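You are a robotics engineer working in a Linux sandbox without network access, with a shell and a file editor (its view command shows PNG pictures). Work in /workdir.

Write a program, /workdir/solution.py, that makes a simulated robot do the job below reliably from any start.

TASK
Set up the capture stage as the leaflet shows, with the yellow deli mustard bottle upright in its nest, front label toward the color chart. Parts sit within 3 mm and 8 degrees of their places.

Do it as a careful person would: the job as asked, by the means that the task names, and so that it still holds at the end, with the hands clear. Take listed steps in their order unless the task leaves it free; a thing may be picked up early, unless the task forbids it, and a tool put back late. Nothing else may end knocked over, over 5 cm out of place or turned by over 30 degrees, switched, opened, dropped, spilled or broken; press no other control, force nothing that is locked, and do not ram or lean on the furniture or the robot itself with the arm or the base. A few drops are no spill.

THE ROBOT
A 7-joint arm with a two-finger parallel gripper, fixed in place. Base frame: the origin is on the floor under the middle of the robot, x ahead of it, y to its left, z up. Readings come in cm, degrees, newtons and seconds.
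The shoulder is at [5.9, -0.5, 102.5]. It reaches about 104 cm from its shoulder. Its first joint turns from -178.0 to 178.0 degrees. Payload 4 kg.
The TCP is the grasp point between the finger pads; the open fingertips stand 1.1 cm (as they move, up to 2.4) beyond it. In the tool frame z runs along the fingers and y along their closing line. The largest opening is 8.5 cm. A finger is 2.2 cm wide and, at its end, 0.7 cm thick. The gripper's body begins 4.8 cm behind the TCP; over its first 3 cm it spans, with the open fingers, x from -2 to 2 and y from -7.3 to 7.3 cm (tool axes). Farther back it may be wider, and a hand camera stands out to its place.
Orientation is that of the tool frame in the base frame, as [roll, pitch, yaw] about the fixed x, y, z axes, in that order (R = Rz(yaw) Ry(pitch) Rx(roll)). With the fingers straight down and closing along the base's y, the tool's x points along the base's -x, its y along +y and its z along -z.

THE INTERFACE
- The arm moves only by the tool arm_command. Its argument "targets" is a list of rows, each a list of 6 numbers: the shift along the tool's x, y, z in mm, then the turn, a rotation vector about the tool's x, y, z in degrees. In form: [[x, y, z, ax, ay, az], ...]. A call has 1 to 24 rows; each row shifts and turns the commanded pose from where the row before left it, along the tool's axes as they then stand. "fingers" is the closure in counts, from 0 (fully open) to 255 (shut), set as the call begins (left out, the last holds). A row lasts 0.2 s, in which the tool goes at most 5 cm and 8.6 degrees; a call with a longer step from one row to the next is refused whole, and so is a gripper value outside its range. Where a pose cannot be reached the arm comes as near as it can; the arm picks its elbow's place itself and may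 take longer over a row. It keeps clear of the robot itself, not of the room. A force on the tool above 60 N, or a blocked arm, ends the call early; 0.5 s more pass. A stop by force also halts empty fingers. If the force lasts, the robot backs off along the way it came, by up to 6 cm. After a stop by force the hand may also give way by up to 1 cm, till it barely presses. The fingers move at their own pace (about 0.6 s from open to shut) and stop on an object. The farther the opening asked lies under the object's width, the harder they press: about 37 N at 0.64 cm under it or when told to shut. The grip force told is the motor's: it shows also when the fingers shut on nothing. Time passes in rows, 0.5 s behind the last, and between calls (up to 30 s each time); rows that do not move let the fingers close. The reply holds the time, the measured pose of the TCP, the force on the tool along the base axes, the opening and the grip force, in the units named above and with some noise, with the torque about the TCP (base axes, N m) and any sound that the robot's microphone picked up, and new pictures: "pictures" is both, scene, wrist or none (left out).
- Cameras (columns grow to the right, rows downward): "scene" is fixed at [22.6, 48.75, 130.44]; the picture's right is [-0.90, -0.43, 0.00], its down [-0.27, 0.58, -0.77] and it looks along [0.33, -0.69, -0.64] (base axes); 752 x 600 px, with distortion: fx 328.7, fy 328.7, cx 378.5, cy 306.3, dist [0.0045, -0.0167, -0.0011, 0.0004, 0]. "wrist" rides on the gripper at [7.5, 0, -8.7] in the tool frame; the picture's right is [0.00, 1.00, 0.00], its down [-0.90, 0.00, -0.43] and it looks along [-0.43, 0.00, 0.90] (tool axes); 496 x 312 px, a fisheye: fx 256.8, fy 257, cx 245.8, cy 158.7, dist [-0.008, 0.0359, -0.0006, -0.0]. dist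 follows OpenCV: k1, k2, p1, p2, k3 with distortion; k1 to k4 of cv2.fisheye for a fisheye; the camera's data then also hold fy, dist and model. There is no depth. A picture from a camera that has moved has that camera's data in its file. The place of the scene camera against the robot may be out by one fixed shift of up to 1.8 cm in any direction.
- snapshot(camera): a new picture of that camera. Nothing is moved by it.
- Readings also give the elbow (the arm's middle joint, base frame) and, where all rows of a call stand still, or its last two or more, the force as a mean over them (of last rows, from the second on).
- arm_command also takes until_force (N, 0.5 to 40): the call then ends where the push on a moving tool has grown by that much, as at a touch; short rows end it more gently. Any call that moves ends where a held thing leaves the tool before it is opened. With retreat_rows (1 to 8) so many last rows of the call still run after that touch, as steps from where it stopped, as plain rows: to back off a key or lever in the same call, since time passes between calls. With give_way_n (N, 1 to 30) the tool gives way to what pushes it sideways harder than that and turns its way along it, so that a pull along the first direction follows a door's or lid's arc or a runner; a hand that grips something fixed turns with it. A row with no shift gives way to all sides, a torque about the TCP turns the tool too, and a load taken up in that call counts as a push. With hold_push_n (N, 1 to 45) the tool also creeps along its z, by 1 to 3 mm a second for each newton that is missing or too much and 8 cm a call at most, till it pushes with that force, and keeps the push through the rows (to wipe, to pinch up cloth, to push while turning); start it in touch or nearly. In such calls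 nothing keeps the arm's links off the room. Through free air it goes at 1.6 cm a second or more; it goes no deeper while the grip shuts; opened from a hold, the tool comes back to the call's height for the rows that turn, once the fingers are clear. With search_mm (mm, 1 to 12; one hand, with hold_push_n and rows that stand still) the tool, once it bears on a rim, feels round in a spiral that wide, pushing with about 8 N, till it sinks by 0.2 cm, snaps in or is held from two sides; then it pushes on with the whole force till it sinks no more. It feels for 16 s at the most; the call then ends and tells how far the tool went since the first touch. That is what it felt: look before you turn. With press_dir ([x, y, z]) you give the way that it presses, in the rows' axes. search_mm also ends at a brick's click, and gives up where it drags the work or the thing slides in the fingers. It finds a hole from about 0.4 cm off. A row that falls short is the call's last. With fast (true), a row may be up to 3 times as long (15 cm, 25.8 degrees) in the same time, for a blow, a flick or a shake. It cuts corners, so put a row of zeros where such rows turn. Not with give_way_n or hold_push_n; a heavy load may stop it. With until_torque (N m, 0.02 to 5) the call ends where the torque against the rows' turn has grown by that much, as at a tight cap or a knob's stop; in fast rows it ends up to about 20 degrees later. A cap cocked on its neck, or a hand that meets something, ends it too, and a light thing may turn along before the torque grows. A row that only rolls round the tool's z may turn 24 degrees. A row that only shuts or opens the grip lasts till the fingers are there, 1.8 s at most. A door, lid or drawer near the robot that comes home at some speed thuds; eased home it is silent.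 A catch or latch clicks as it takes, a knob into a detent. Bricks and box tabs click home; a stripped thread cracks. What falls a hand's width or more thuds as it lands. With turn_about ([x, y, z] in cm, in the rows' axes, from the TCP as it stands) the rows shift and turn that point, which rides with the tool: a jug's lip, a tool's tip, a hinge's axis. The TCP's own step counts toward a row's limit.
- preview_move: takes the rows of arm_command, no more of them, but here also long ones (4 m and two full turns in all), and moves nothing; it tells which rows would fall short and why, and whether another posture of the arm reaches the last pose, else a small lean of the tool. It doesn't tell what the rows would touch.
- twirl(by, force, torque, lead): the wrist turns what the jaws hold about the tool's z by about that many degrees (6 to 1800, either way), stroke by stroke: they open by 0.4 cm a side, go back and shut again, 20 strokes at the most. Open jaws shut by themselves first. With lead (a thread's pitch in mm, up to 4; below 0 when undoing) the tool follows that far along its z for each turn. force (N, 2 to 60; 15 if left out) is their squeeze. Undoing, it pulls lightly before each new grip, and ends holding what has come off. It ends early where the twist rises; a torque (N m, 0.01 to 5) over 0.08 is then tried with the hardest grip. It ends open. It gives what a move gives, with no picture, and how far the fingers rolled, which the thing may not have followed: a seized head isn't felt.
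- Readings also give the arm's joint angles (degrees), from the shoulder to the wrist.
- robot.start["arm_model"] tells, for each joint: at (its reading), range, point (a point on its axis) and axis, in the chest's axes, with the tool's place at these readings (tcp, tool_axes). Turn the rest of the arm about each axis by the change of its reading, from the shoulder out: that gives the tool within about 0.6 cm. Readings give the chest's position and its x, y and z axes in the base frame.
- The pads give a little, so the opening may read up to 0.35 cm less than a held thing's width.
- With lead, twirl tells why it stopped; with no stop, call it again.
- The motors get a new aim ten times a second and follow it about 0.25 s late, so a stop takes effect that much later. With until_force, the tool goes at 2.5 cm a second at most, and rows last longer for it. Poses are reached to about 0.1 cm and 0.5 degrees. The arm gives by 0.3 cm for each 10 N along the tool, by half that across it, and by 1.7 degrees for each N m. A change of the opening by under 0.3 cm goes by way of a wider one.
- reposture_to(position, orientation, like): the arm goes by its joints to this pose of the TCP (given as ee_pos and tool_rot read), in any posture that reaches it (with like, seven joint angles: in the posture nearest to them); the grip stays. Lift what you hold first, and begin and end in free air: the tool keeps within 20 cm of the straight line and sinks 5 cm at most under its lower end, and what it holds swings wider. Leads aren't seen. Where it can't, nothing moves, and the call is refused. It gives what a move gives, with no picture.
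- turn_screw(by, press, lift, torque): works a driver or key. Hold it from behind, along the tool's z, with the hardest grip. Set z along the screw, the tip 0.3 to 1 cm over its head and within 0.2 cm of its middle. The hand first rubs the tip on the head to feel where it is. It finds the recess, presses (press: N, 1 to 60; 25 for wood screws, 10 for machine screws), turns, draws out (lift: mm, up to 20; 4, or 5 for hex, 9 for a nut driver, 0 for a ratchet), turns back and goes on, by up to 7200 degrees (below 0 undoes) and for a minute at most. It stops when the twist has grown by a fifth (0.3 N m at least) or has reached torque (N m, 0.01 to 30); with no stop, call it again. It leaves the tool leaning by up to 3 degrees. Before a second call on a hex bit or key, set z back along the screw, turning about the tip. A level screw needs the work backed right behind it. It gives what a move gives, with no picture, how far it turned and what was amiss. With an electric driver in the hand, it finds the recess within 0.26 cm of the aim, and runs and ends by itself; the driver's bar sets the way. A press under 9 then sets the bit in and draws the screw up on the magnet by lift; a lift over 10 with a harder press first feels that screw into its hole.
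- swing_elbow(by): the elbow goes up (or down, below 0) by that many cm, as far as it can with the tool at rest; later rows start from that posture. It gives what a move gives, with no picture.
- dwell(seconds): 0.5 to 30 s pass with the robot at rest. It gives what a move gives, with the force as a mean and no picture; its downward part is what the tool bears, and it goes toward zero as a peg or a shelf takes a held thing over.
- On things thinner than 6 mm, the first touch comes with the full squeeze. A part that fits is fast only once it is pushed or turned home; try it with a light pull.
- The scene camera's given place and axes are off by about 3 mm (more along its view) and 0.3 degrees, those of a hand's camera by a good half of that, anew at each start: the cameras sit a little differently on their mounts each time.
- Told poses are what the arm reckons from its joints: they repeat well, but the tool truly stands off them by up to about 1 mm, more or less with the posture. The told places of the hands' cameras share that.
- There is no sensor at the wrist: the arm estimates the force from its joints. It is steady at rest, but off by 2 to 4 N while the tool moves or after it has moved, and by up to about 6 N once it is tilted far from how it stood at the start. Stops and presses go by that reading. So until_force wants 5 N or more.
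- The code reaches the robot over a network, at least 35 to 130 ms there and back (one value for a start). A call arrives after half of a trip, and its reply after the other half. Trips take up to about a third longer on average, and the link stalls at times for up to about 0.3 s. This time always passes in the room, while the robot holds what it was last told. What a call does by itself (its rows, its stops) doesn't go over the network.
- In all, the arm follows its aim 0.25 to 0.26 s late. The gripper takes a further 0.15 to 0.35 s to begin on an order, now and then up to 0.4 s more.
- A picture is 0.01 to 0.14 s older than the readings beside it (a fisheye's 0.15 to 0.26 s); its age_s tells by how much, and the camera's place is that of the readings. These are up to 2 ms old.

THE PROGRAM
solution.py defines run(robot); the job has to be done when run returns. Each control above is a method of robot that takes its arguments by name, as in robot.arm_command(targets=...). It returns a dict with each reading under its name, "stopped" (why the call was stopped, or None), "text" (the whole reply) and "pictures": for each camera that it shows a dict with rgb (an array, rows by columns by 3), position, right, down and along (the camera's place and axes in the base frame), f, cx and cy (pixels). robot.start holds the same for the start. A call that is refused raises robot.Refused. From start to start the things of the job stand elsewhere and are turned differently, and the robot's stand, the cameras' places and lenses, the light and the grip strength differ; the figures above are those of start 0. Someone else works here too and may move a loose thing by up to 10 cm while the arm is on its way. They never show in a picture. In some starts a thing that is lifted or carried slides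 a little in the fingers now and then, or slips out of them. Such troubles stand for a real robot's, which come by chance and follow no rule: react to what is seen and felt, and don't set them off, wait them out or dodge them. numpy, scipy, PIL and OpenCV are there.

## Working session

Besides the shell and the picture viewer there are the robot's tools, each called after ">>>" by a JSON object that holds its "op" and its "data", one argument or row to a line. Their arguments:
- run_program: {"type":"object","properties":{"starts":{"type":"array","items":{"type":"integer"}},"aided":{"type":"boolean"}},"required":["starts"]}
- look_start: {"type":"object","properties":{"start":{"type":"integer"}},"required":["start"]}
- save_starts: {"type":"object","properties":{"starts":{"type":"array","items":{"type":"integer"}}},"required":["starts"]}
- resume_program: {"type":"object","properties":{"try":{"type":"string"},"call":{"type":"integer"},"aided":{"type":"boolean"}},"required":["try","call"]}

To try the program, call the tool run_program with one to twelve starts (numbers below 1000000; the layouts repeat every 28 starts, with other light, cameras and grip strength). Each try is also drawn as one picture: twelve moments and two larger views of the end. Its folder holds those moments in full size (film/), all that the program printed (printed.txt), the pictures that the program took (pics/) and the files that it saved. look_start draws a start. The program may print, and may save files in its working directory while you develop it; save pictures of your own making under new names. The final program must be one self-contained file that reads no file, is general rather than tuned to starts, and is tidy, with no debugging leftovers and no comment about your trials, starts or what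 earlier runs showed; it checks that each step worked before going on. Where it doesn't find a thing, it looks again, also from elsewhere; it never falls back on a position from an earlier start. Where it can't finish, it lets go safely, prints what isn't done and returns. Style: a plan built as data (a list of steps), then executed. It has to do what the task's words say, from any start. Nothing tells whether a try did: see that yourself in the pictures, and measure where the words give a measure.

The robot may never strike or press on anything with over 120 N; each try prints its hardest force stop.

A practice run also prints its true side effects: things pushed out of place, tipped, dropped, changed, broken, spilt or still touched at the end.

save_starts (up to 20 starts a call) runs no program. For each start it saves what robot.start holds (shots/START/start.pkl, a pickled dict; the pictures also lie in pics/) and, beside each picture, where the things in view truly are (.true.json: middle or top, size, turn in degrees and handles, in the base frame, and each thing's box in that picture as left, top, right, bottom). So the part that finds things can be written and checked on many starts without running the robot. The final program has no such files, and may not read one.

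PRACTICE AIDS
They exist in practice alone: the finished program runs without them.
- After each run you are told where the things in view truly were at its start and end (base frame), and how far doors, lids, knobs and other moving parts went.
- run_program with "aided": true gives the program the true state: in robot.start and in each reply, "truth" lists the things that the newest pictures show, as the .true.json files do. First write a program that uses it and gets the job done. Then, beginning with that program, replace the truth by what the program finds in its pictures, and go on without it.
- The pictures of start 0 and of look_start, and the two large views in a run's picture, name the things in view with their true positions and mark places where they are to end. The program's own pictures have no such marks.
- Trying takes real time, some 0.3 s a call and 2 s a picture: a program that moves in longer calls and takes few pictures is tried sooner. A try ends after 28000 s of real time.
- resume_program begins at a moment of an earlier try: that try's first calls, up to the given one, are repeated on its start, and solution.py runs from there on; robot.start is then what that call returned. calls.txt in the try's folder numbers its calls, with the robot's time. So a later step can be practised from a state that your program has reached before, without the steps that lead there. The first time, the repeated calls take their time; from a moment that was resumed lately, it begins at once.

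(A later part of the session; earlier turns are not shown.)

```bash
cd /workdir && wc -l src/*.py tmp/dev.py && cat build.sh && cat src/a_geometry.py src/b_things.py
```

```text
  140 src/a_geometry.py
  173 src/b_things.py
  329 src/c_vision.py
  185 src/d_planning.py
   88 src/e_arm.py
  416 src/f_job.py
   60 tmp/dev.py
 1391 total
#!/bin/bash
cd /workdir; cat src/*.py > solution.py; [ "$1" = dev ] && cat tmp/dev.py >> solution.py; python3 -m py_compile solution.py
"""Sets up the capture stage as its leaflet shows. Lengths are in cm; a pose is a 4 x 4 matrix."""
import collections
import functools
import itertools
from dataclasses import dataclass, field

import cv2
import numpy as np
from scipy import ndimage
from scipy.spatial import ConvexHull
from scipy.spatial.transform import Rotation

UP = np.array([0.0, 0.0, 1.0])


# ---------------------------------------------------------------- geometry

def shift(x=0.0, y=0.0, z=0.0):
    pose = np.eye(4)
    pose[:3, 3] = x, y, z
    return pose


def turn(x=0.0, y=0.0, z=0.0):
    """The pose of a rotation vector in degrees."""
    pose = np.eye(4)
    pose[:3, :3] = cv2.Rodrigues(np.radians([x, y, z], dtype=float))[0]
    return pose


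def inverse(pose):
    back = np.eye(4)
    back[:3, :3] = pose[:3, :3].T
    back[:3, 3] = -pose[:3, 3] @ pose[:3, :3]
    return back


def place(pose, points):
    return np.asarray(points) @ pose[:3, :3].T + pose[:3, 3]


def unit(vectors):
    return vectors / (np.linalg.norm(vectors, axis=-1, keepdims=True) + 1e-12)


def turn_of(pose):
    """The rotation vector of a pose, in degrees."""
    return Rotation.from_matrix(pose[:3, :3]).as_rotvec(degrees=True)


def angle_between(a, b):
    return np.degrees(np.arccos(np.clip(unit(a) @ unit(b), -1, 1)))


def heading(vector):
    return np.degrees(np.arctan2(vector[1], vector[0]))


def wrap(degrees):
    return (degrees + 180) % 360 - 180


class Solid:
    """A convex piece of a thing. Of a smooth piece only the thing's outline shows in a picture."""

    def __init__(self, points, colour=None, smooth=False):
        hull = ConvexHull(points)
        self.colour, self.smooth = colour, smooth
        self.corners = hull.points[hull.vertices]
        self.triangles, self.normals = hull.points[hull.simplices], hull.equations[:, :3]
        _, first, face = np.unique(hull.equations.round(5) + 0.0, axis=0, return_index=True, return_inverse=True)
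        self.planes, face = hull.equations[first], face.ravel()
        edges = [(np.delete(hull.simplices[i], k), (face[i], face[j]))
                 for i, beside in enumerate(hull.neighbors) for k, j in enumerate(beside) if face[i] < face[j]]
        self.edge_ends = hull.points[np.array([ends for ends, _ in edges])]
        self.edge_faces = np.array([faces for _, faces in edges])
        self.creased = np.prod(self.planes[self.edge_faces, :3], axis=1).sum(axis=1) < 0.75
        self.middle = (self.corners.min(axis=0) + self.corners.max(axis=0)) / 2
        self.radius = np.linalg.norm(self.corners - self.middle, axis=1).max()

    def distance(self, points):
        """No more than the true distance of each point; below zero inside."""
        return (points @ self.planes[:, :3].T + self.planes[:, 3]).max(axis=-1)

    def blocks(self, eye, points, reach=1.0, grown=0.0):
        """Which of the rays from the eye meet the piece within `reach` times the way to their point."""
        rays = points - eye
        hit = np.linalg.norm(np.cross(unit(rays), self.middle - eye), axis=1) < self.radius + 2 * grown
        if hit.any():
            slope = rays[hit] @ self.planes[:, :3].T
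            slope[abs(slope) < 1e-9] = 1e-9
            when = (grown - self.planes[:, 3] - self.planes[:, :3] @ eye) / slope
            enters = np.where(slope < 0, when, 0).max(axis=1)
            hit[hit] = enters < np.minimum(np.where(slope > 0, when, np.inf).min(axis=1), reach)
        return hit

    def edges(self, eye, spacing):
        """Points on the edges that face the eye, with their directions and whether they bound the piece."""
        facing = (self.planes[:, :3] @ eye + self.planes[:, 3] > 0)[self.edge_faces]
        bounding = facing[:, 0] != facing[:, 1]
        shown = bounding if self.smooth else bounding | (facing[:, 0] & self.creased)
        start, end = self.edge_ends[shown].transpose(1, 0, 2)
        length = np.linalg.norm(end - start, axis=1)
        ends_at = np.cumsum(length)
        along = np.arange(spacing / 2, ends_at[-1] if len(length) else 0, spacing)
        edge = np.searchsorted(ends_at, along)
        direction = unit(end - start)[edge]
        return end[edge] - direction * (ends_at[edge] - along)[:, None], direction, bounding[shown][edge]

    def surface(self, spacing):
        """Points spread over the faces, with their normals."""
        a, b, c = self.triangles.transpose(1, 0, 2)
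        area = np.cumsum(np.linalg.norm(np.cross(b - a, c - a), axis=1) / 2)
        count = max(4, int(area[-1] / spacing ** 2))
        k = np.arange(count) + 0.5
        face = np.searchsorted(area, k * area[-1] / count)
        u, v = (k * 0.7548777 % 1)[:, None], (k * 0.5698403 % 1)[:, None]
        u, v = np.where(u + v > 1, 1 - u, u), np.where(u + v > 1, 1 - v, v)
        return a[face] + u * (b - a)[face] + v * (c - a)[face], self.normals[face]


def box(xs, ys, zs, **look):
    return Solid(list(itertools.product(xs, ys, zs)), **look)


def ring(a, b, z, power=2.0, sides=24):
    """A level superellipse with the half axes a and b."""
    angle = (np.arange(sides) + 0.5) * 2 * np.pi / sides
    c, s = np.cos(angle), np.sin(angle)
    scale = (abs(c) ** power + abs(s) ** power) ** (-1 / power)
    return np.c_[a * scale * c, b * scale * s, np.full(sides, z)]


def lathe(profile, at=(0, 0), **look):
    return Solid(np.vstack([ring(r, r, z) for r, z in profile]) + [*at, 0], **look)


def ball(radius, height, **look):
    angles = np.radians(np.arange(7.5, 180, 15))
    return lathe(zip(radius * np.sin(angles), height + radius * np.cos(angles)), smooth=True, **look)


# ---------------------------------------------------------------- the things, each with its origin under its middle

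TABLE = 74.0
PLATE = 1.4
QUARTERS = 0, 90, 180, 270
ANY_WAY = tuple(range(0, 360, 15))


@dataclass
class Hold:
    """A way to grip a part: the point of the pads that lies `bite` behind their tips meets its axis at `height`."""
    width: float
    height: float
    bite: float
    floor: float                                   # the pads stay above this height on the upright part
    headings: tuple                                # of the hand's x about the part's axis
    sides: tuple = (0,)                            # shifts of the pads along the part
    cost: float = 0.0


@dataclass(eq=False)
class Thing:
    """A thing's shape and look, and its pose once it is found."""
    name: str
    solids: list
    symmetry: int = 1                              # equal turns about its axis; 0 when it is round
    prints: list = field(default_factory=list)     # (colour, points, normal): what tells its sides apart
    lines: tuple = None                            # points and directions of fine bright lines on it
    holds: list = field(default_factory=list)
    lies: list = field(default_factory=list)       # its poses on a level support when it has tipped over
    deck: float = 0.0                              # the height of its top, if other things may stand on it
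    pose: np.ndarray = None
    lead: float = 0.0                              # how surely its prints have told which way it faces

    def __post_init__(self):
        self.corners = np.vstack([solid.corners for solid in self.solids])
        self.middle = (self.corners.min(axis=0) + self.corners.max(axis=0)) / 2
        self.radius = np.linalg.norm(self.corners - self.middle, axis=1).max()

    def blocks(self, pose, eye, points, reach=1.0, grown=0.0):
        back = inverse(pose)
        eye, points = place(back, eye), place(back, points)
        hit = np.linalg.norm(np.cross(unit(points - eye), self.middle - eye), axis=1) < self.radius + 2 * grown
        if hit.any():
            hit[hit] = np.any([solid.blocks(eye, points[hit], reach, grown) for solid in self.solids], axis=0)
        return hit

    def distance(self, pose, points):
        points = place(inverse(pose), points)
        return np.min([solid.distance(points) for solid in self.solids], axis=0)


def patch(xs, ys, zs, count=5):
    """A grid of points within a flat rectangle."""
    return np.array(list(itertools.product(*(np.unique(np.linspace(*span, count)) for span in (xs, ys, zs)))))


def square(half, zs, at=(0, 0), **look):
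    return box((at[0] - half, at[0] + half), (at[1] - half, at[1] + half), zs, **look)


def make_stage():
    solids = [square(10, (0, PLATE), colour="black"), square(0.9, (PLATE, PLATE + 1.2), (0, -0.5))]
    prints = [("light", patch((-0.3, 0.3), (-9.1, -8.7), (PLATE, PLATE), 2), UP),
              ("light", patch((-2.2, 2.2), (-8.25, -8.25), (PLATE + 1, PLATE + 1)), UP),
              ("light", patch((-2.2, 2.2), (-7.35, -7.35), (PLATE + 1, PLATE + 1)), UP)]
    for side in (-1, 1):
        solids += [square(0.5, (PLATE, PLATE + 1.1), (7.8 * side, y)) for y in (2.0, -7.8)]
        solids += [lathe([(0.4, PLATE), (0.4, PLATE + 1.7)], (7.8 * side, 8.0), smooth=True),
                   box((-2.6, 2.6), (-7.8 + 0.26 * side, -7.8 + 0.66 * side), (PLATE, PLATE + 1)),
                   box((3.28 * side, 3.67 * side), (-8.45, -7.15), (PLATE, PLATE + 1))]
        prints.append(("light", patch((7.6 * side, 8 * side), (1.8, 2.2), (PLATE + 1.1, PLATE + 1.1), 2), UP))
    across, along = np.meshgrid(2.45 * np.arange(-3, 4), 2.45 * (np.arange(-3, 3)[:, None] + [0.25, 0.5, 0.75]))
    points = np.c_[across.ravel(), along.ravel(), np.full(across.size, PLATE)]
    lines = np.vstack([points, points[:, [1, 0, 2]]]), np.repeat([[0.0, 1, 0], [1, 0, 0]], len(points), axis=0)
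    return Thing("stage", solids, prints=prints, lines=lines, deck=PLATE)


def make_riser():
    def block(*levels):
        return Solid(np.vstack([patch((-half, half), (-half, half), (z, z), 2) for half, z in levels]), colour="metal")
    solids = [block((2.3, 0.05), (2.3, 2.9), (2.2, 3)), block((0.9, 3), (0.9, 3.98), (0.73, 4.15))]
    return Thing("riser", solids, 4, holds=[Hold(4.6, 1.6, 1.0, 0.4, QUARTERS)])


def make_nest():
    solids = [box((-5.25, 5.25), (-2.58, 2.58), (0, 1.6), colour="white")]
    rim = np.array([(3.45, 2.79), (4.45, 2.08), (5.08, 0.9), (5.08, -0.9), (4.45, -2.08), (3.45, -2.79)])
    for end, k in itertools.product((-1, 1), range(len(rim) - 1)):
        outer = rim[k:k + 2] * end
        levels = (outer, 1.6), (outer, 3.1), (outer * [0.924, 0.9], 1.6), (outer * [0.924, 0.9], 2.4)
        solids.append(Solid([(*point, z) for points, z in levels for point in points], colour="white", smooth=True))
    return Thing("nest", solids, 2, holds=[Hold(5.2, 0.9, 0.7, 0.2, (0, 180))])


def make_ball(name, colour):
    solids = [ball(1.9, 7.95, colour=colour), lathe([(0.97, 0), (0.97, 2.9)], colour="black", smooth=True),
              lathe([(0.37, 2.9), (0.37, 6.1)], smooth=True)]
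    return Thing(name, solids, 0, holds=[Hold(3.8, 7.95, 1.5, 0, ANY_WAY)], lies=[shift(z=0.96) @ turn(y=83.3)])


def make_cube(colour):
    holds = [Hold(3.0, 1.6, 1.0, 0.35, QUARTERS, (0, -0.6, 0.6, -1.2, 1.2)),
             Hold(3.0, 2.2, 0.6, 1.2, QUARTERS, (0, -0.6, 0.6, -1.2, 1.2), cost=1.5),
             Hold(4.2, 1.7, 1.0, 0.5, (45, 135, 225, 315), (0, -0.3, 0.3), cost=2)]
    return Thing(f"{colour} cube", [square(1.5, (0, 3), colour=colour)], 4, holds=holds)


def make_bottle():
    def body(*levels):
        return Solid(np.vstack([ring(a, b, z, 2.5, 32) for a, b, z in levels]), colour="yellow", smooth=True)
    solids = [body((3.9, 2.3, 0), (4.3, 2.6, 0.5), (4.5, 2.73, 1.8), (4.2, 2.55, 6.2)),
              body((4.2, 2.55, 6.2), (4.5, 2.73, 10.3), (4.35, 2.6, 12), (3.9, 2.35, 13.2), (3, 2, 14.3), (1.9, 1.65, 14.9)),
              lathe([(1.83, 15.1), (1.83, 16.2)], colour="yellow", smooth=True),
              lathe([(1.2, 16.2), (1.2, 16.7), (0.35, 18.6)], colour="yellow", smooth=True)]
    prints = [("light", patch((-2.2, 2.2), (-2.55, -2.55), (3.5, 10.5)), np.array([0, -1.0, 0])),
              ("yellow", patch((-2.2, 2.2), (2.55, 2.55), (3.5, 10.5)), np.array([0, 1.0, 0]))]
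    return Thing("bottle", solids, prints=prints, holds=[Hold(3.66, 15.65, 0.7, 14.85, ANY_WAY)])


def make_chart():
    prints = [("colourful", patch((-2.4, 2.4), (-0.2, -0.2), (2.2, 4.3)), np.array([0, -1.0, 0])),
              ("black", patch((-2.4, 2.4), (0.2, 0.2), (2.2, 4.3)), np.array([0, 1.0, 0]))]
    return Thing("chart", [box((-3.2, 3.2), (-0.2, 0.2), (0, 5), colour="ink")], prints=prints,
                 holds=[Hold(6.4, 3.4, 1.3, 1.6, (90, 270), (0, -0.5, 0.5))])


def make_rest():
    return Thing("parts rest", [box((-11, 11), (-3.5, 3.5), (0, 0.9), colour="wood")], 2, deck=0.9)


def make_board():
    return Thing("marker board", [box((-11, 11), (-8, 8), (0, 0.4), colour="plain")], 2, deck=0.4)


def make_leaflet():
    def prism(outline, **look):
        return Solid([(x, y, z) for x in (-21, 21) for y, z in outline], smooth=True, **look)
    return Thing("leaflet", [prism([(0, 0), (3.06, 6), (18, 6), (19.3, 0)], colour="plain"),
                             prism([(3.06, 6), (13.5, 26.5), (18, 6)])])


@functools.lru_cache
def make_hand(opening, with_camera=True):
    """The gripper and the wrist behind it, in the tool frame."""
    inward, drop = (8.5 - opening) / 2, finger_drop(opening)
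    solids = [box((-3, 3), (-3.75, 3.75), (-10, -7.5)), box((-1.5, 1.5), (-2, 2), (-7.5, -4.9)),
              lathe([(3.8, -9.9), (4.6, -17), (4.6, -36)]), box((-5.4, -3.2), (-1.7, 1.7), (-12, -8.3)),
              box((3.5, 7.3), (-4.5, 4.5), (-16.5, -13.5))]
    if with_camera:
        solids.append(Solid([*place(LENS, patch((-1.4, 1.4), (-1.4, 1.4), (-2.6, 0.1), 2)), (3.7, 0, -12.5)]))
    for side in (-1, 1):
        def link(half, outline):
            return Solid([(x, side * y, z) for x in (-half, half) for y, z in outline])
        pad, joint = opening / 2, (6.82 - inward, drop - 4.0)
        solids += [link(1.1, [(pad, drop + 1.1), (pad + 0.75, drop + 1.1), (pad + 1.3, drop + 0.45),
                              (pad + 1.3, drop - 2.64), (pad, drop - 2.64)]),
                   link(1.95, [(0.8, -7.4), (1.8, -8.2), (pad + 1.35, drop - 3.6), (pad + 1.2, drop - 2.8),
                               (pad + 0.3, drop - 2.8)]),
                   link(1.4, [(pad + 1.3, drop - 1.8), (joint[0] + 0.45, joint[1] + 0.5), (joint[0] + 0.65, joint[1] - 0.2),
                              (6.85 - 0.2 * inward, 0.5 * inward - 9), (3, -9), (pad + 0.8, drop - 3.3)])]
    return Thing("hand", solids)


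def finger_drop(opening):
    """How far the fingers advance as they close."""
    return np.sqrt(5.75 ** 2 - (opening / 2 - 0.55) ** 2) - 4.4


DOWN = turn(x=180)
LENS = shift(7.53, 0, -8.65) @ turn(y=-25.5) @ turn(z=90)
```

```bash
cd /workdir && cat src/c_vision.py
```

```text
# ---------------------------------------------------------------- seeing

# log(red / green) and log(blue / green) against the table top, and how widely they scatter
TINTS = [("table", 0, 0, 0.04), ("plain", 0.11, -0.13, 0.04), ("wood", 0.31, -0.5, 0.06),
         ("yellow", 0.22, -0.9, 0.15), ("yellow", 0.3, -1.45, 0.2), ("orange", 0.55, -0.55, 0.11), ("orange", 0.7, -1.1, 0.18),
         ("red", 0.85, -0.16, 0.17), ("red", 1.4, -0.2, 0.25), ("green", -0.42, -0.48, 0.14), ("green", -0.9, -0.8, 0.25),
         ("blue", -0.22, 0.32, 0.1), ("blue", -0.6, 0.55, 0.2)]
WORK_AREA = (28, 104), (-52, 82)
CELL = 0.5


def sample(image, pixels):
    pixels = np.asarray(pixels, np.float32)
    flat = pixels.reshape(-1, 2)
    rows = np.pad(flat, ((0, 1024 - len(flat) % 1024), (0, 0))).reshape(-1, 1024, 2)
    values = cv2.remap(image, rows, None, cv2.INTER_LINEAR, borderMode=cv2.BORDER_REPLICATE)
    return values.reshape(-1, *image.shape[2:])[:len(flat)].reshape(*pixels.shape[:-1], *image.shape[2:])


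def ramp(values, start, end):
    return np.clip((values - start) / (end - start), 0, 1)


class View:
    """A picture of the wrist camera. `covers` are the (thing, pose) pairs that ride with the camera and hide the room."""

    def __init__(self, picture, mount, covers, table_colour=None):
        self.lens, self.covers = picture, covers
        u, _, v = np.linalg.svd(np.array([picture["right"], picture["down"], picture["along"]]).T)
        self.told = shift(*picture["position"])
        self.told[:3, :3] = u @ v
        self.pose = self.told @ mount
        rgb = cv2.GaussianBlur(picture["rgb"].astype(np.float32), (0, 0), 0.6)
        logs = np.log(rgb + 8)
        self.table_colour = self.find_table_colour(logs) if table_colour is None else table_colour
        red, green, blue = rgb.transpose(2, 0, 1) / np.exp(self.table_colour.mean())
        self.shades = np.dstack([(red + green + blue) / 3, 1.5 * (red - green), 1.5 * blue - 0.75 * (red + green)])
        self.colours = self.sort_colours(logs - self.table_colour)

    @property
    def eye(self):
        return self.pose[:3, 3]

    def pixels(self, points):
        x, y, z = np.moveaxis((points - self.eye) @ self.pose[:3, :3], -1, 0)
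        off_axis = np.hypot(x, y) + 1e-9
        angle = np.minimum(np.arctan2(off_axis, z), 1.5)
        scale = angle * np.polyval([*self.lens["dist"][3::-1], 1], angle ** 2) / off_axis
        return np.stack([self.lens["f"] * scale * x + self.lens["cx"], self.lens["fy"] * scale * y + self.lens["cy"]], -1)

    def frames(self, pixels):
        return np.all((pixels > 3) & (pixels < np.array(self.lens["rgb"].shape[1::-1]) - 4), axis=-1)

    def sees(self, points, others=(), but=None):
        seen = self.frames(self.pixels(points))
        for thing, pose in [*self.covers, *((thing, thing.pose) for thing in others)]:
            if thing is not but and seen.any():
                grown = 0.15 if thing.name == "hand" else -0.03
                seen[seen] = ~thing.blocks(pose, self.eye, points[seen], 1.0, grown)
        return seen

    def find_table_colour(self, logs):
        """The table top is the bluest wide surface."""
        points = patch((40, 90), (-30, 60), (TABLE, TABLE), 60)
        colours = sample(logs, self.pixels(points[self.sees(points)]))
        colours = colours[colours[:, 1] > np.percentile(colours[:, 1], 80) - 0.7]
        blueness = colours[:, 2] - colours[:, 0]
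        return np.median(colours[abs(blueness - np.percentile(blueness, 80)) < 0.05], axis=0)

    @staticmethod
    def sort_colours(logs):
        """For each colour, a picture of how much each pixel belongs to it."""
        light, redness, blueness = logs.mean(axis=2), logs[..., 0] - logs[..., 1], logs[..., 2] - logs[..., 1]
        odds = collections.defaultdict(float)
        for name, a, b, width in TINTS:
            odds[name] += np.exp(-np.hypot(redness - a, blueness - b) / width) / width ** 2
        total = sum(odds.values())
        colours = {name: value / total for name, value in odds.items()}
        plain, table, lit = colours["plain"], colours["table"], ramp(light, -0.8, -0.5)
        busy = ramp(cv2.GaussianBlur(abs(light - cv2.GaussianBlur(light, (0, 0), 1.5)), (0, 0), 1.2), 0.02, 0.05)
        colours.update(black=(plain + table) * (1 - lit), metal=plain * ramp(light, -1.0, -0.6), shiny=busy,
                       matt=plain * ramp(light, -1.2, -0.7) * (1 - busy), white=plain * ramp(light, -0.7, -0.1),
                       colourful=1 - plain - table, ink=1 - table * lit - colours["wood"],
                       light=(1 - colours["yellow"]) * ramp(light, -0.9, -0.2))
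        return colours

    def marks(self, thing, pose, reach, others):
        """Seeks the thing's edges and lines within `reach` pixels.

        Gives their points, how many pixels each moves per cm, how far off it was found and how clearly."""
        eye = place(inverse(pose), self.eye)
        points, directions = outline(thing, eye, 3 * np.linalg.norm(eye - thing.middle) / self.lens["f"])
        is_line = np.zeros(len(points), bool)
        if thing.lines:
            shown = ~thing.blocks(np.eye(4), eye, thing.lines[0] + 0.02 * UP)
            points, directions = np.vstack([points, thing.lines[0][shown]]), np.vstack([directions, thing.lines[1][shown]])
            is_line = np.r_[is_line, np.ones(shown.sum(), bool)]
        points, directions = place(pose, points), directions @ pose[:3, :3].T
        seen = self.sees(points, others, thing)
        points, directions, is_line = points[seen], directions[seen], is_line[seen]
        pixels = self.pixels(points)
        moves = np.stack([self.pixels(points + step) - pixels for step in 0.01 * np.eye(3)], axis=-1) / 0.01
        along = unit(np.einsum("nij,nj->ni", moves, directions))
        across = along[:, ::-1] * [1, -1]
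        offsets = np.arange(-reach - 2.5, reach + 2.6, 0.5)
        cuts = pixels[:, None] + offsets[:, None] * across[:, None]
        profile = np.mean([sample(self.shades, cuts + side * along[:, None]) for side in (-1.2, 0, 1.2)], axis=0)
        ridge = profile[:, 4:-4, 0] - (profile[:, :-8, 0] + profile[:, 8:, 0]) / 2
        response = np.where(is_line[:, None], ridge, np.linalg.norm(profile[:, 5:-3] - profile[:, 3:-5], axis=2))
        before, here, after, offsets = response[:, :-2], response[:, 1:-1], response[:, 2:], offsets[5:-5]
        clarity = np.where((here >= before) & (here >= after) & (here > 0.015), here / (abs(here) + 0.06), 0)
        best = np.arange(len(points)), (clarity * np.exp(-(offsets / reach) ** 2)).argmax(axis=1)
        found = offsets + 0.25 * np.clip((before - after) / np.minimum(before - 2 * here + after, -1e-9), -1, 1)
        return points, np.einsum("ni,nij->nj", across, moves), found[best], clarity[best] * np.where(is_line, 4, 1)

    def shows(self, thing, pose, colour, points, normals, others):
        """How much each of the thing's points that is in sight has this colour."""
        eye = place(inverse(pose), self.eye)
        faces_eye = (unit(eye - points) * normals).sum(axis=1) > 0.4
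        points = (points + 0.03 * normals)[faces_eye & keeps_colour(colour, normals @ pose[2, :3])]
        points = place(pose, points[~thing.blocks(np.eye(4), eye, points, 0.98)])
        return sample(self.colours[colour], self.pixels(points[self.sees(points, others, thing)]))


def outline(thing, eye, spacing):
    """Points and directions of the thing's edges that show from the eye, in the thing's frame."""
    found = []
    for solid in thing.solids:
        points, directions, _ = solid.edges(eye, spacing)
        outward = unit(np.cross(directions, points - eye))
        outward *= np.sign(((points - solid.middle) * outward).sum(axis=1, keepdims=True))
        shown = np.ones(len(points), bool)
        for other in thing.solids:
            if other is solid:
                continue
            if solid.smooth and other.smooth:
                shown &= ~other.blocks(eye, points + 0.02 * outward, np.inf)
            else:
                shown &= ~other.blocks(eye, points, 0.999, -0.005)
        found.append(np.hstack([points, directions])[shown])
    return np.hsplit(np.vstack(found), 2)


@functools.lru_cache
def skin(thing):
    """Points and normals on the thing's surface, by colour."""
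    found = {}
    for solid in thing.solids:
        if solid.colour:
            found.setdefault(solid.colour, []).append(np.hstack(solid.surface(min(solid.radius / 4, thing.radius / 6))))
    return {colour: np.hsplit(np.vstack(parts), 2) for colour, parts in found.items()}


def keeps_colour(colour, rise):
    """Metal faces mirror the table unless their normals rise."""
    return (rise > 0.5) | (colour != "metal")


def sensitivity(frame, points, gradients):
    """Pixels per cm and per degree as the points are moved along and turned about the frame's axes."""
    return np.hstack([gradients @ frame[:3, :3], np.radians(np.cross(points - frame[:3, 3], gradients) @ frame[:3, :3])])


def solve(rows, offsets, weights, spread, so_far, tolerance):
    """A least squares step that heeds outliers little and keeps the sum of the steps near its `spread`."""
    prior, step = 1 / np.maximum(spread, 1e-4) ** 2, np.zeros(len(spread))
    for _ in range(8):
        heed = weights / (1 + ((offsets - rows @ step) / tolerance) ** 2)
        step = np.linalg.solve(rows.T @ (rows * heed[:, None]) + np.diag(prior), rows.T @ (heed * offsets) - prior * so_far)
    return step


def fit(thing, pose, views, others, spread, frame=None, reaches=(6, 4, 2.5, 1.5)):
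    """Moves the pose till the thing's edges lie on those in the pictures; `spread` is its play in the frame's axes."""
    frame = shift(*place(pose, thing.middle)) if frame is None else frame
    first, moved = pose, np.zeros(6)
    for reach in reaches:
        points, gradients, offsets, weights = map(np.concatenate, zip(*(view.marks(thing, pose, reach, others) for view in views)))
        weights = weights * 30 * len(views) / (weights.sum() + 30 * len(views))    # neighbouring points err alike
        moved += solve(sensitivity(frame @ shift(*moved[:3]), points, gradients), offsets, weights, spread, moved, reach / 3)
        pose = frame @ shift(*moved[:3]) @ turn(*moved[3:]) @ inverse(frame) @ first
    return pose


def calibrate(stage, views, others):
    """Fits the stage's pose and the camera's seat on its mount together; gives that seat."""
    spread = np.array([2, 2, 0.01, 0, 0, 10, 0.2, 0.2, 0.2, 0.2, 0.2, 0.2])
    first, moved = stage.pose, np.zeros(12)
    for reach in (5, 4, 2.5, 1.5, 1.5):
        rows, offsets, weights = [], [], []
        for view in views:
            points, gradients, offset, weight = view.marks(stage, stage.pose, reach, others)
            rows.append(np.hstack([sensitivity(stage.pose, points, gradients), -sensitivity(view.pose, points, gradients)]))
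            offsets.append(offset)
            weights.append(weight)
        moved += solve(np.vstack(rows), np.concatenate(offsets), np.concatenate(weights), spread, moved, reach / 4)
        stage.pose, mount = first @ shift(*moved[:3]) @ turn(*moved[3:6]), shift(*moved[6:9]) @ turn(*moved[9:])
        for view in views:
            view.pose = view.told @ mount
    return mount


def edge_likeness(thing, pose, views, others):
    """From 0 to 1, how well the pictures show the thing's edges at this pose."""
    marks = [view.marks(thing, pose, 2.5, others) for view in views]
    edges = np.concatenate([np.minimum(2 * weights, 1) * ramp(abs(offsets), 2, 0.7) for _, _, offsets, weights in marks])
    return edges.sum() / (len(edges) + 3)


def likeness(thing, pose, views, others):
    """From 0 to 1, how well the pictures show the thing's edges and colours at this pose."""
    shown = [np.concatenate([view.shows(thing, pose, colour, *surface, others) for view in views])
             for colour, surface in skin(thing).items()]
    colours = [values.mean() for values in shown if len(values) > 3]
    return edge_likeness(thing, pose, views, others) * np.sqrt(max(min(colours, default=0), 0))


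def facing(thing, pose, views, others):
    """Of the turns that look alike in outline, the one that fits the thing's prints best, and its lead over the next."""
    def agreement(pose):
        shown = np.concatenate([view.shows(thing, pose, colour, points, normal, others)
                                for view in views for colour, points, normal in thing.prints])
        return shown.sum() / (len(shown) + 5)
    poses = [pose @ turn(z=angle) for angle in range(0, 360, 90 if thing.lines else 180)]
    scores = np.array([agreement(pose) for pose in poses])
    return poses[scores.argmax()], scores.max() - np.sort(scores)[-2]


class Survey:
    """What some views show over a part of the table, as level layers of cells."""

    def __init__(self, views, area=WORK_AREA):
        self.views, self.layers = views, {}
        self.cells = np.stack(np.meshgrid(*(np.arange(*span, CELL) for span in area), [0], indexing="ij"), -1)[:, :, 0]
        self.clear = [self.clear_pixels(view) for view in views]
        self.bare = self.layer("table", TABLE) > 0.6
        self.table_top = np.ones(self.bare.shape, np.uint8)
        if area == WORK_AREA:
            wide = np.argwhere(ndimage.binary_opening(self.bare, np.ones((7, 7))))[:, ::-1].astype(np.int32)
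            self.table_top = cv2.erode(cv2.fillConvexPoly(0 * self.table_top, cv2.convexHull(wide), 1), np.ones((7, 7)))

    @staticmethod
    def clear_pixels(view):
        """A mask of the pixels that the hand does not cover."""
        clear = np.pad(np.ones(np.array(view.shades.shape[:2]) - 2, np.uint8), 1)
        for thing, pose in view.covers:
            for solid in thing.solids:
                pixels = view.pixels(place(pose, solid.corners))
                if view.frames(pixels).any():
                    cv2.fillConvexPoly(clear, cv2.convexHull(pixels.round().astype(np.int32)), 0)
        return cv2.erode(clear, np.ones((7, 7))).astype(np.float32)

    def layer(self, colour, height):
        """How much of the colour the views show at each cell at this height."""
        if height not in self.layers:
            pixels = [view.pixels(self.cells + height * UP).astype(np.float32) for view in self.views]
            self.layers[height] = [(at, sample(clear, at)) for at, clear in zip(pixels, self.clear)]
        if (colour, height) not in self.layers:
            shown = sum(sample(view.colours[colour], at) * clear for view, (at, clear) in zip(self.views, self.layers[height]))
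            self.layers[colour, height] = shown / (sum(clear for _, clear in self.layers[height]) + 0.2)
        return self.layers[colour, height]

    def candidates(self, thing, lie, count, others, yaws=None):
        """The likeliest poses of the thing in this lie: its colours where it is, and not just beside it."""
        probes, colours = [], skin(thing)
        for colour, (points, normals) in colours.items():
            normals = normals @ lie[:3, :3].T
            inside = place(lie, points)[(normals[:, 2] > -0.3) & keeps_colour(colour, normals[:, 2])]
            beside = (place(lie, points) + min(0.7 * thing.radius, 1.3) * unit(normals * [1, 1, 0]))[abs(normals[:, 2]) < 0.6]
            beside = beside[thing.distance(lie, beside) > 0.6]
            for group, sign in ((inside, 1 / len(colours)), (beside, -0.8 / len(colours))):
                group = group[::len(group) // 50 + 1]
                probes += [(colour, point, sign / len(group)) for point in group]
        if yaws is None:
            upright = lie[2, 2] > 0.99
            span = 360 if not upright else {0: 1, 1: 180}.get(thing.symmetry) or 360 / thing.symmetry
            yaws = np.arange(0, span, min(15, 70 / thing.radius))
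        level = max(1, round(thing.radius / 6))
        margin = int(thing.radius / CELL * 2) + 6
        keys = [(colour, TABLE + level * round((point[2] - TABLE) / level)) for colour, point, _ in probes]
        padded = {key: np.pad(self.layer(*key), margin, mode="edge") for key in set(keys)}
        rows, columns = self.cells.shape[:2]
        scores = np.zeros((len(yaws), rows, columns), np.float32)
        for score, yaw in zip(scores, yaws):
            steps = (place(turn(z=yaw), [point for _, point, _ in probes])[:, :2] / CELL).round().astype(int) + margin
            for key, (i, j), (_, _, weight) in zip(keys, steps, probes):
                score += np.float32(weight) * padded[key][i:i + rows, j:j + columns]
        best = scores.max(axis=0)
        peaks = np.argwhere((best == ndimage.maximum_filter(best, 7)) & (self.table_top > 0) & (best > 0.05))
        peaks = sorted(map(tuple, peaks), key=lambda peak: -best[peak])
        finds = ((best[i, j], shift(*self.cells[i, j]) @ turn(z=yaws[scores[:, i, j].argmax()]) @ lie) for i, j in peaks)
        free = (find for find in finds if all(other.distance(other.pose, place(find[1], thing.middle)) > 0.5 for other in others))
        return list(itertools.islice(free, count))

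    def best(self, thing, others, yaws=None):
        """The likeness and the pose of the best find of the thing."""
        finds = [(0.0, 0.0, None)]
        for lie in [np.eye(4), *thing.lies]:
            for score, rough in self.candidates(thing, shift(z=TABLE) @ lie, 6, others, yaws):
                if score + 0.85 < max(find[0] for find in finds):
                    break
                about = shift(*place(rough, thing.middle))
                for twist in (0, -25, 25) if thing.radius < 11 and (thing.symmetry or lie[2, 2] < 0.9) else (0,):
                    pose = settle(thing, about @ turn(z=twist) @ inverse(about) @ rough, self.views, others)
                    like = likeness(thing, pose, self.views, others)
                    finds.append((like + score, like, pose))
                    if like < 0.2 or like > 0.75:
                        break
        return max(finds, key=lambda find: find[0])[1:]


def ground(point, things):
    """The height of what lies under the point."""
    decks = [thing.deck for thing in things
             if thing.deck and thing.solids[0].distance(place(inverse(thing.pose), point) * [1, 1, 0] + 0.1 * UP) < 0]
    return TABLE + max(decks, default=0)


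def settle(thing, pose, views, others):
    """Fits the pose of a thing that rests on something."""
    if pose[2, 2] < 0.999:
        return fit(thing, pose, views, others, np.array([1, 1, 0.3, 3, 3, 10]))
    spread = np.array([1, 1, 0, 0, 0, 10 if thing.symmetry else 0])
    for reaches in (16, 11, 8) if thing.radius > 20 else (7, 5), (5, 3, 2, 1.5):
        pose = shift(z=(TABLE if thing.radius > 11 else ground(pose[:3, 3], others)) - pose[2, 3]) @ pose
        pose = fit(thing, pose, views, others, spread, reaches=reaches)
    return pose
```

```bash
cd /workdir && cat src/d_planning.py src/e_arm.py
```

```text
# ---------------------------------------------------------------- planning

SHOULDER = np.array([6.0, 0.0, 102.5])
UPPER_ARM, FOREARM, WRIST_TO_TCP = 42.08, 31.43, 31.0
LONGEST_REACH, SHORTEST_REACH = 72.3, 28.0
LEANS = 0, 5, -5, 10, -10, 18, -18, 25, -25, 32, 40, 47, -40, -47
PICK_GAP, RELEASE_GAP = 1.6, 0.8     # how much wider than the part the fingers open
APPROACH = 5.0                       # the hand comes straight down to a part from this height


def hand_pose(position, spin, lean=(0, 0)):
    """The fingers point down, the camera is on the side of `spin`; then the hand leans about its x and y."""
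    return shift(*position) @ turn(z=spin) @ DOWN @ turn(*lean)


def spin_and_lean(pose):
    level = turn(*unit(np.cross(pose[:3, 2], -UP)) * angle_between(-UP, pose[:3, 2])) @ pose
    return heading(level[:3, 0]), turn_of(inverse(level) @ pose)[:2]


def to_wrist(pose):
    return pose[:3, 3] - WRIST_TO_TCP * pose[:3, 2] - SHOULDER


def wrist_angles(pose):
    """The twist, bend and roll of the wrist with the elbow straight up."""
    reach = np.clip(np.linalg.norm(to_wrist(pose)), 12, UPPER_ARM + FOREARM)
    out = unit(to_wrist(pose))
    side = unit(np.cross(UP, out))
    dip = np.arccos(min(1, (FOREARM ** 2 + reach ** 2 - UPPER_ARM ** 2) / (2 * FOREARM * reach)))
    forearm = out * np.cos(dip) - np.cross(out, side) * np.sin(dip)
    hinge = unit(np.cross(forearm, pose[:3, 2]))
    roll = np.degrees(np.arctan2(hinge @ pose[:3, 0], -hinge @ pose[:3, 1]))
    return angle_between(hinge, side), angle_between(forearm, pose[:3, 2]), roll


def strain(pose):
    """0 where the arm is at ease in this pose; it grows toward the arm's limits."""
    reach = np.linalg.norm(to_wrist(pose))
    twist, bend, roll = wrist_angles(pose)
    if not SHORTEST_REACH < reach < LONGEST_REACH or twist > 85 or not 9 < bend < 113:
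        return np.inf
    return float(2 * ramp(reach, 68, 72) + 2 * ramp(twist, 45, 85) + 2 * ramp(bend, 25, 9) + 2 * ramp(abs(roll), 150, 180))


def within_reach(pose):
    """The pose, drawn level toward the robot as far as the arm's length asks."""
    wrist = to_wrist(pose)
    excess = np.hypot(*wrist[:2]) - np.sqrt(max(LONGEST_REACH ** 2 - wrist[2] ** 2, 0))
    return shift(*-max(excess, 0) * unit(wrist[:2])) @ pose


def line(start, end, roll, step=3.0):
    """Poses after start up to end. The hand spins the way that keeps the wrist's roll, now `roll`, in its range."""
    (spin, lean), (end_spin, end_lean) = spin_and_lean(start), spin_and_lean(end)
    swing = wrap(end_spin - spin)
    end_roll = roll + swing - wrap(heading(to_wrist(end)) - heading(to_wrist(start)))
    if abs(swing) > 20 or np.linalg.norm(end[:2, 3] - start[:2, 3]) > 10:
        swing += 360 * round((wrist_angles(end)[2] - end_roll) / 360)
    travel = end[:3, 3] - start[:3, 3]
    count = int(max(np.linalg.norm(travel) / step, (abs(swing) + np.linalg.norm(end_lean - lean)) / 7.5)) + 1
    return [hand_pose(start[:3, 3] + part * travel, spin + part * swing, lean + part * (end_lean - lean))
            for part in np.arange(1, count + 1) / count]


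def spread_points(solids, spacing):
    return np.vstack([points for solid in solids
                      for points in (solid.corners[::len(solid.corners) // 30 + 1],
                                     solid.surface(spacing * max(1, solid.radius / 3.5))[0])])


@functools.lru_cache
def hand_points(opening):
    return spread_points(make_hand(min(opening, 8.5)).solids, 0.55)


class Room:
    """The things as columns down to the table, so that from a clear pose the way straight up is clear too."""

    def __init__(self, things):
        self.columns = []
        for thing in things:
            for solid in thing.solids:
                corners = place(thing.pose, solid.corners)
                normals = solid.planes[:, :3] @ thing.pose[:3, :3].T
                planes = np.c_[normals, solid.planes[:, 3] - normals @ thing.pose[:3, 3]][normals[:, 2] > 0.01]
                walls = np.insert(ConvexHull(corners[:, :2]).equations, 2, 0, axis=1)
                slack = 0.7 if thing.deck and solid is thing.solids[0] else 0
                self.columns.append((corners.min(axis=0) * [1, 1, 0], corners.max(axis=0), np.vstack([planes, walls]), slack))

    def clearance(self, points, enough=3.0):
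        low, high = points.min(axis=0) - enough, points.max(axis=0) + enough
        least = min(enough, points[:, 2].min() - TABLE + 0.7)
        for start, end, planes, slack in self.columns:
            if np.all(start < high) and np.all(end > low):
                near = points[np.all((points > start - least) & (points < end + least), axis=1)]
                if len(near):
                    least = min(least, (near @ planes[:, :3].T + planes[:, 3]).max(axis=1).min() + slack)
            if least < 0:
                break
        return least

    def cost(self, pose, opening, rise):
        """How awkward it is for the hand to come down by `rise` to this pose."""
        cost = max(strain(pose), strain(shift(z=rise) @ pose))
        clearance = self.clearance(place(pose, hand_points(opening)), 1.5) if cost < np.inf else 0
        return cost + 1.5 / clearance ** 2 - 0.66 if clearance > 0.25 else np.inf

    def route(self, start, end, roll, points, lowest=0.0):
        """Legs that lead up, across and down, as low as clears everything; None if there are none."""
        best, best_clearance = None, 0.4
        for height in np.arange(max(min(start[2, 3], end[2, 3]), lowest), 115, 1.5):
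            up, down = (shift(z=max(height - pose[2, 3], 0)) @ pose for pose in (start, end))
            legs = [line(start, up, roll), line(up, down, roll), line(down, end, 0)]
            checked = [up, *legs[1], *(pose for pose in legs[0] + legs[2] if not np.allclose(pose, within_reach(pose)))]
            clearance = 2.5
            for pose in checked[::-1]:
                clearance = min(clearance, self.clearance(place(within_reach(pose), points), 2.5))
                if clearance <= best_clearance:
                    break
            else:
                best, best_clearance = [[within_reach(pose) for pose in leg] for leg in legs], clearance + 0.2
                if clearance >= 2.3:
                    break
        return best


@dataclass
class Move:
    """A grip on a part, as the hand's pose in the part's frame, and where the part is to go."""
    cost: float
    grip: np.ndarray
    width: float
    goal: np.ndarray


def grips(part):
    """The (cost, grip, width) of each way to take the part, the handiest first."""
    found = []
    for hold in part.holds:
        for angle, side, lean in itertools.product(hold.headings, hold.sides, LEANS):
            low = hold.bite * np.cos(np.radians(lean)) + 1.1 * abs(np.sin(np.radians(lean)))
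            pads = turn(z=angle) @ shift(side, 0, max(hold.height, hold.floor + low)) @ DOWN @ turn(y=lean)
            cost = hold.cost + 1.5 * abs(side) + (lean / 22) ** 2
            found.append((cost, pads @ shift(z=hold.bite - 1.1 - finger_drop(hold.width)), hold.width))
    return sorted(found, key=lambda grip: grip[0])


def twins(part, pose):
    """The poses in which the part looks the same."""
    return [pose @ turn(z=angle) for angle in (range(0, 360, 360 // part.symmetry) if part.symmetry else ANY_WAY)]


def best_move(part, start, goals, room, rise, limit=np.inf):
    """The least awkward move of the part from start to one of the goals, where it must come down by `rise`."""
    known = {}

    def cost(pose, opening, rise):
        key = (pose.round(2) + 0.0).tobytes(), opening
        if key not in known:
            known[key] = room.cost(pose, round(opening, 1), rise)
        return known[key]

    best = None
    for (base, grip, width), pose in itertools.product(grips(part), lying_twins(part, start)):
        if base >= limit:
            break
        if abs((pose @ grip)[2, 1]) > 0.2 or (pose @ grip)[2, 2] > -0.6:
            continue
        pick = base + cost(pose @ grip, width + PICK_GAP, APPROACH)
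        for goal in goals if pick < limit else []:
            total = pick + cost(goal @ grip, width + RELEASE_GAP, rise)
            total += abs(wrist_angles(pose @ grip)[2] - wrist_angles(goal @ grip)[2]) / 400 if total < limit else 0
            if total < limit:
                best, limit = Move(total, inverse(start) @ pose @ grip, width, goal @ inverse(pose) @ start), total
    return best


def lying_twins(part, pose):
    """A round part that lies is taken as rolled so that its y is level."""
    if part.symmetry or pose[2, 2] > 0.9:
        return [pose]
    return [pose @ turn(z=heading(pose[2]))]


# ---------------------------------------------------------------- the arm

class Trouble(Exception):
    """Something did not go as planned."""


class Slipped(Trouble):
    """The part has left the fingers."""


class Arm:
    """Every move starts from the measured pose, so that what the joints lag behind does not add up."""

    def __init__(self, robot):
        self.robot, self.reading = robot, robot.start
        self.width = None                          # of what the fingers hold

    @property
    def pose(self):
        pose = shift(*self.reading["ee_pos"])
        pose[:3, :3] = Rotation.from_euler("xyz", self.reading["tool_rot"], degrees=True).as_matrix()
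        return pose

    @property
    def opening(self):
        return self.reading["opening"]

    @property
    def roll(self):
        """The wrist's roll as it would be with the elbow straight up, counted on past half a turn."""
        joint = self.reading["joint angles"][6]
        return joint + wrap(wrist_angles(self.pose)[2] - joint)

    def command(self, rows, **options):
        self.reading = self.robot.arm_command(targets=[[float(value) for value in row] for row in rows], **options)
        if self.width and self.opening < self.width - 0.7:
            self.width = None
            raise Slipped("it slipped in the fingers")

    def follow(self, poses, **options):
        """Moves through the poses. False if a touch ended the move."""
        steps = [inverse(a) @ b for a, b in zip([self.pose, *poses], poses)]
        rows = [[*step[:3, 3] * 10, *turn_of(step)] for step in steps]
        for first in range(0, len(rows), 24):
            self.command(rows[first:first + 24], **options)
            if self.reading["stopped"]:
                return False
            left = inverse(self.pose) @ poses[:first + 24][-1]
            if np.linalg.norm(left[:3, 3]) > 2 or np.linalg.norm(turn_of(left)) > 6:
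                raise Trouble("the arm fell short of its pose")
        return True

    def go(self, pose, step=3.0):
        self.sweep(line(self.pose, pose, self.roll, step))

    def sweep(self, poses):
        """A move through free air, slowing down at its end."""
        if not self.follow([*poses, poses[-1]]):
            raise Trouble(f"the arm was stopped ({self.reading['stopped']})")

    def feel(self, pose, step, force=9):
        """A slow, straight move that ends at a touch. True if there was none."""
        return self.follow(line(self.pose, pose, self.roll, step), until_force=force)

    def open(self, opening):
        self.width = None
        self.command([[0] * 6], fingers=int(np.clip(30 * (8.5 - opening), 0, 255)))

    def close(self):
        self.command([[0] * 6], fingers=255)
        self.command([[0] * 6])

    def picture(self):
        self.command([[0] * 6], pictures="wrist")
        return self.reading["pictures"]["wrist"]

    def is_awkward(self):
        _, shoulder, swivel, _, twist, bend, _ = self.reading["joint angles"]
        return shoulder < -25 or abs(swivel) > 45 or abs(twist) > 110 or bend < 0

    def straighten(self, pose):
        """Takes the pose, high above the table, with the elbow straight up."""
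        _, bend, roll = wrist_angles(pose)
        self.reading = self.robot.reposture_to(
            position=pose[:3, 3].tolist(), orientation=Rotation.from_matrix(pose[:3, :3]).as_euler("xyz", degrees=True).tolist(),
            like=[float(heading(to_wrist(pose))), 5.0, 0.0, 100.0, 0.0, float(bend), float(roll)])
```

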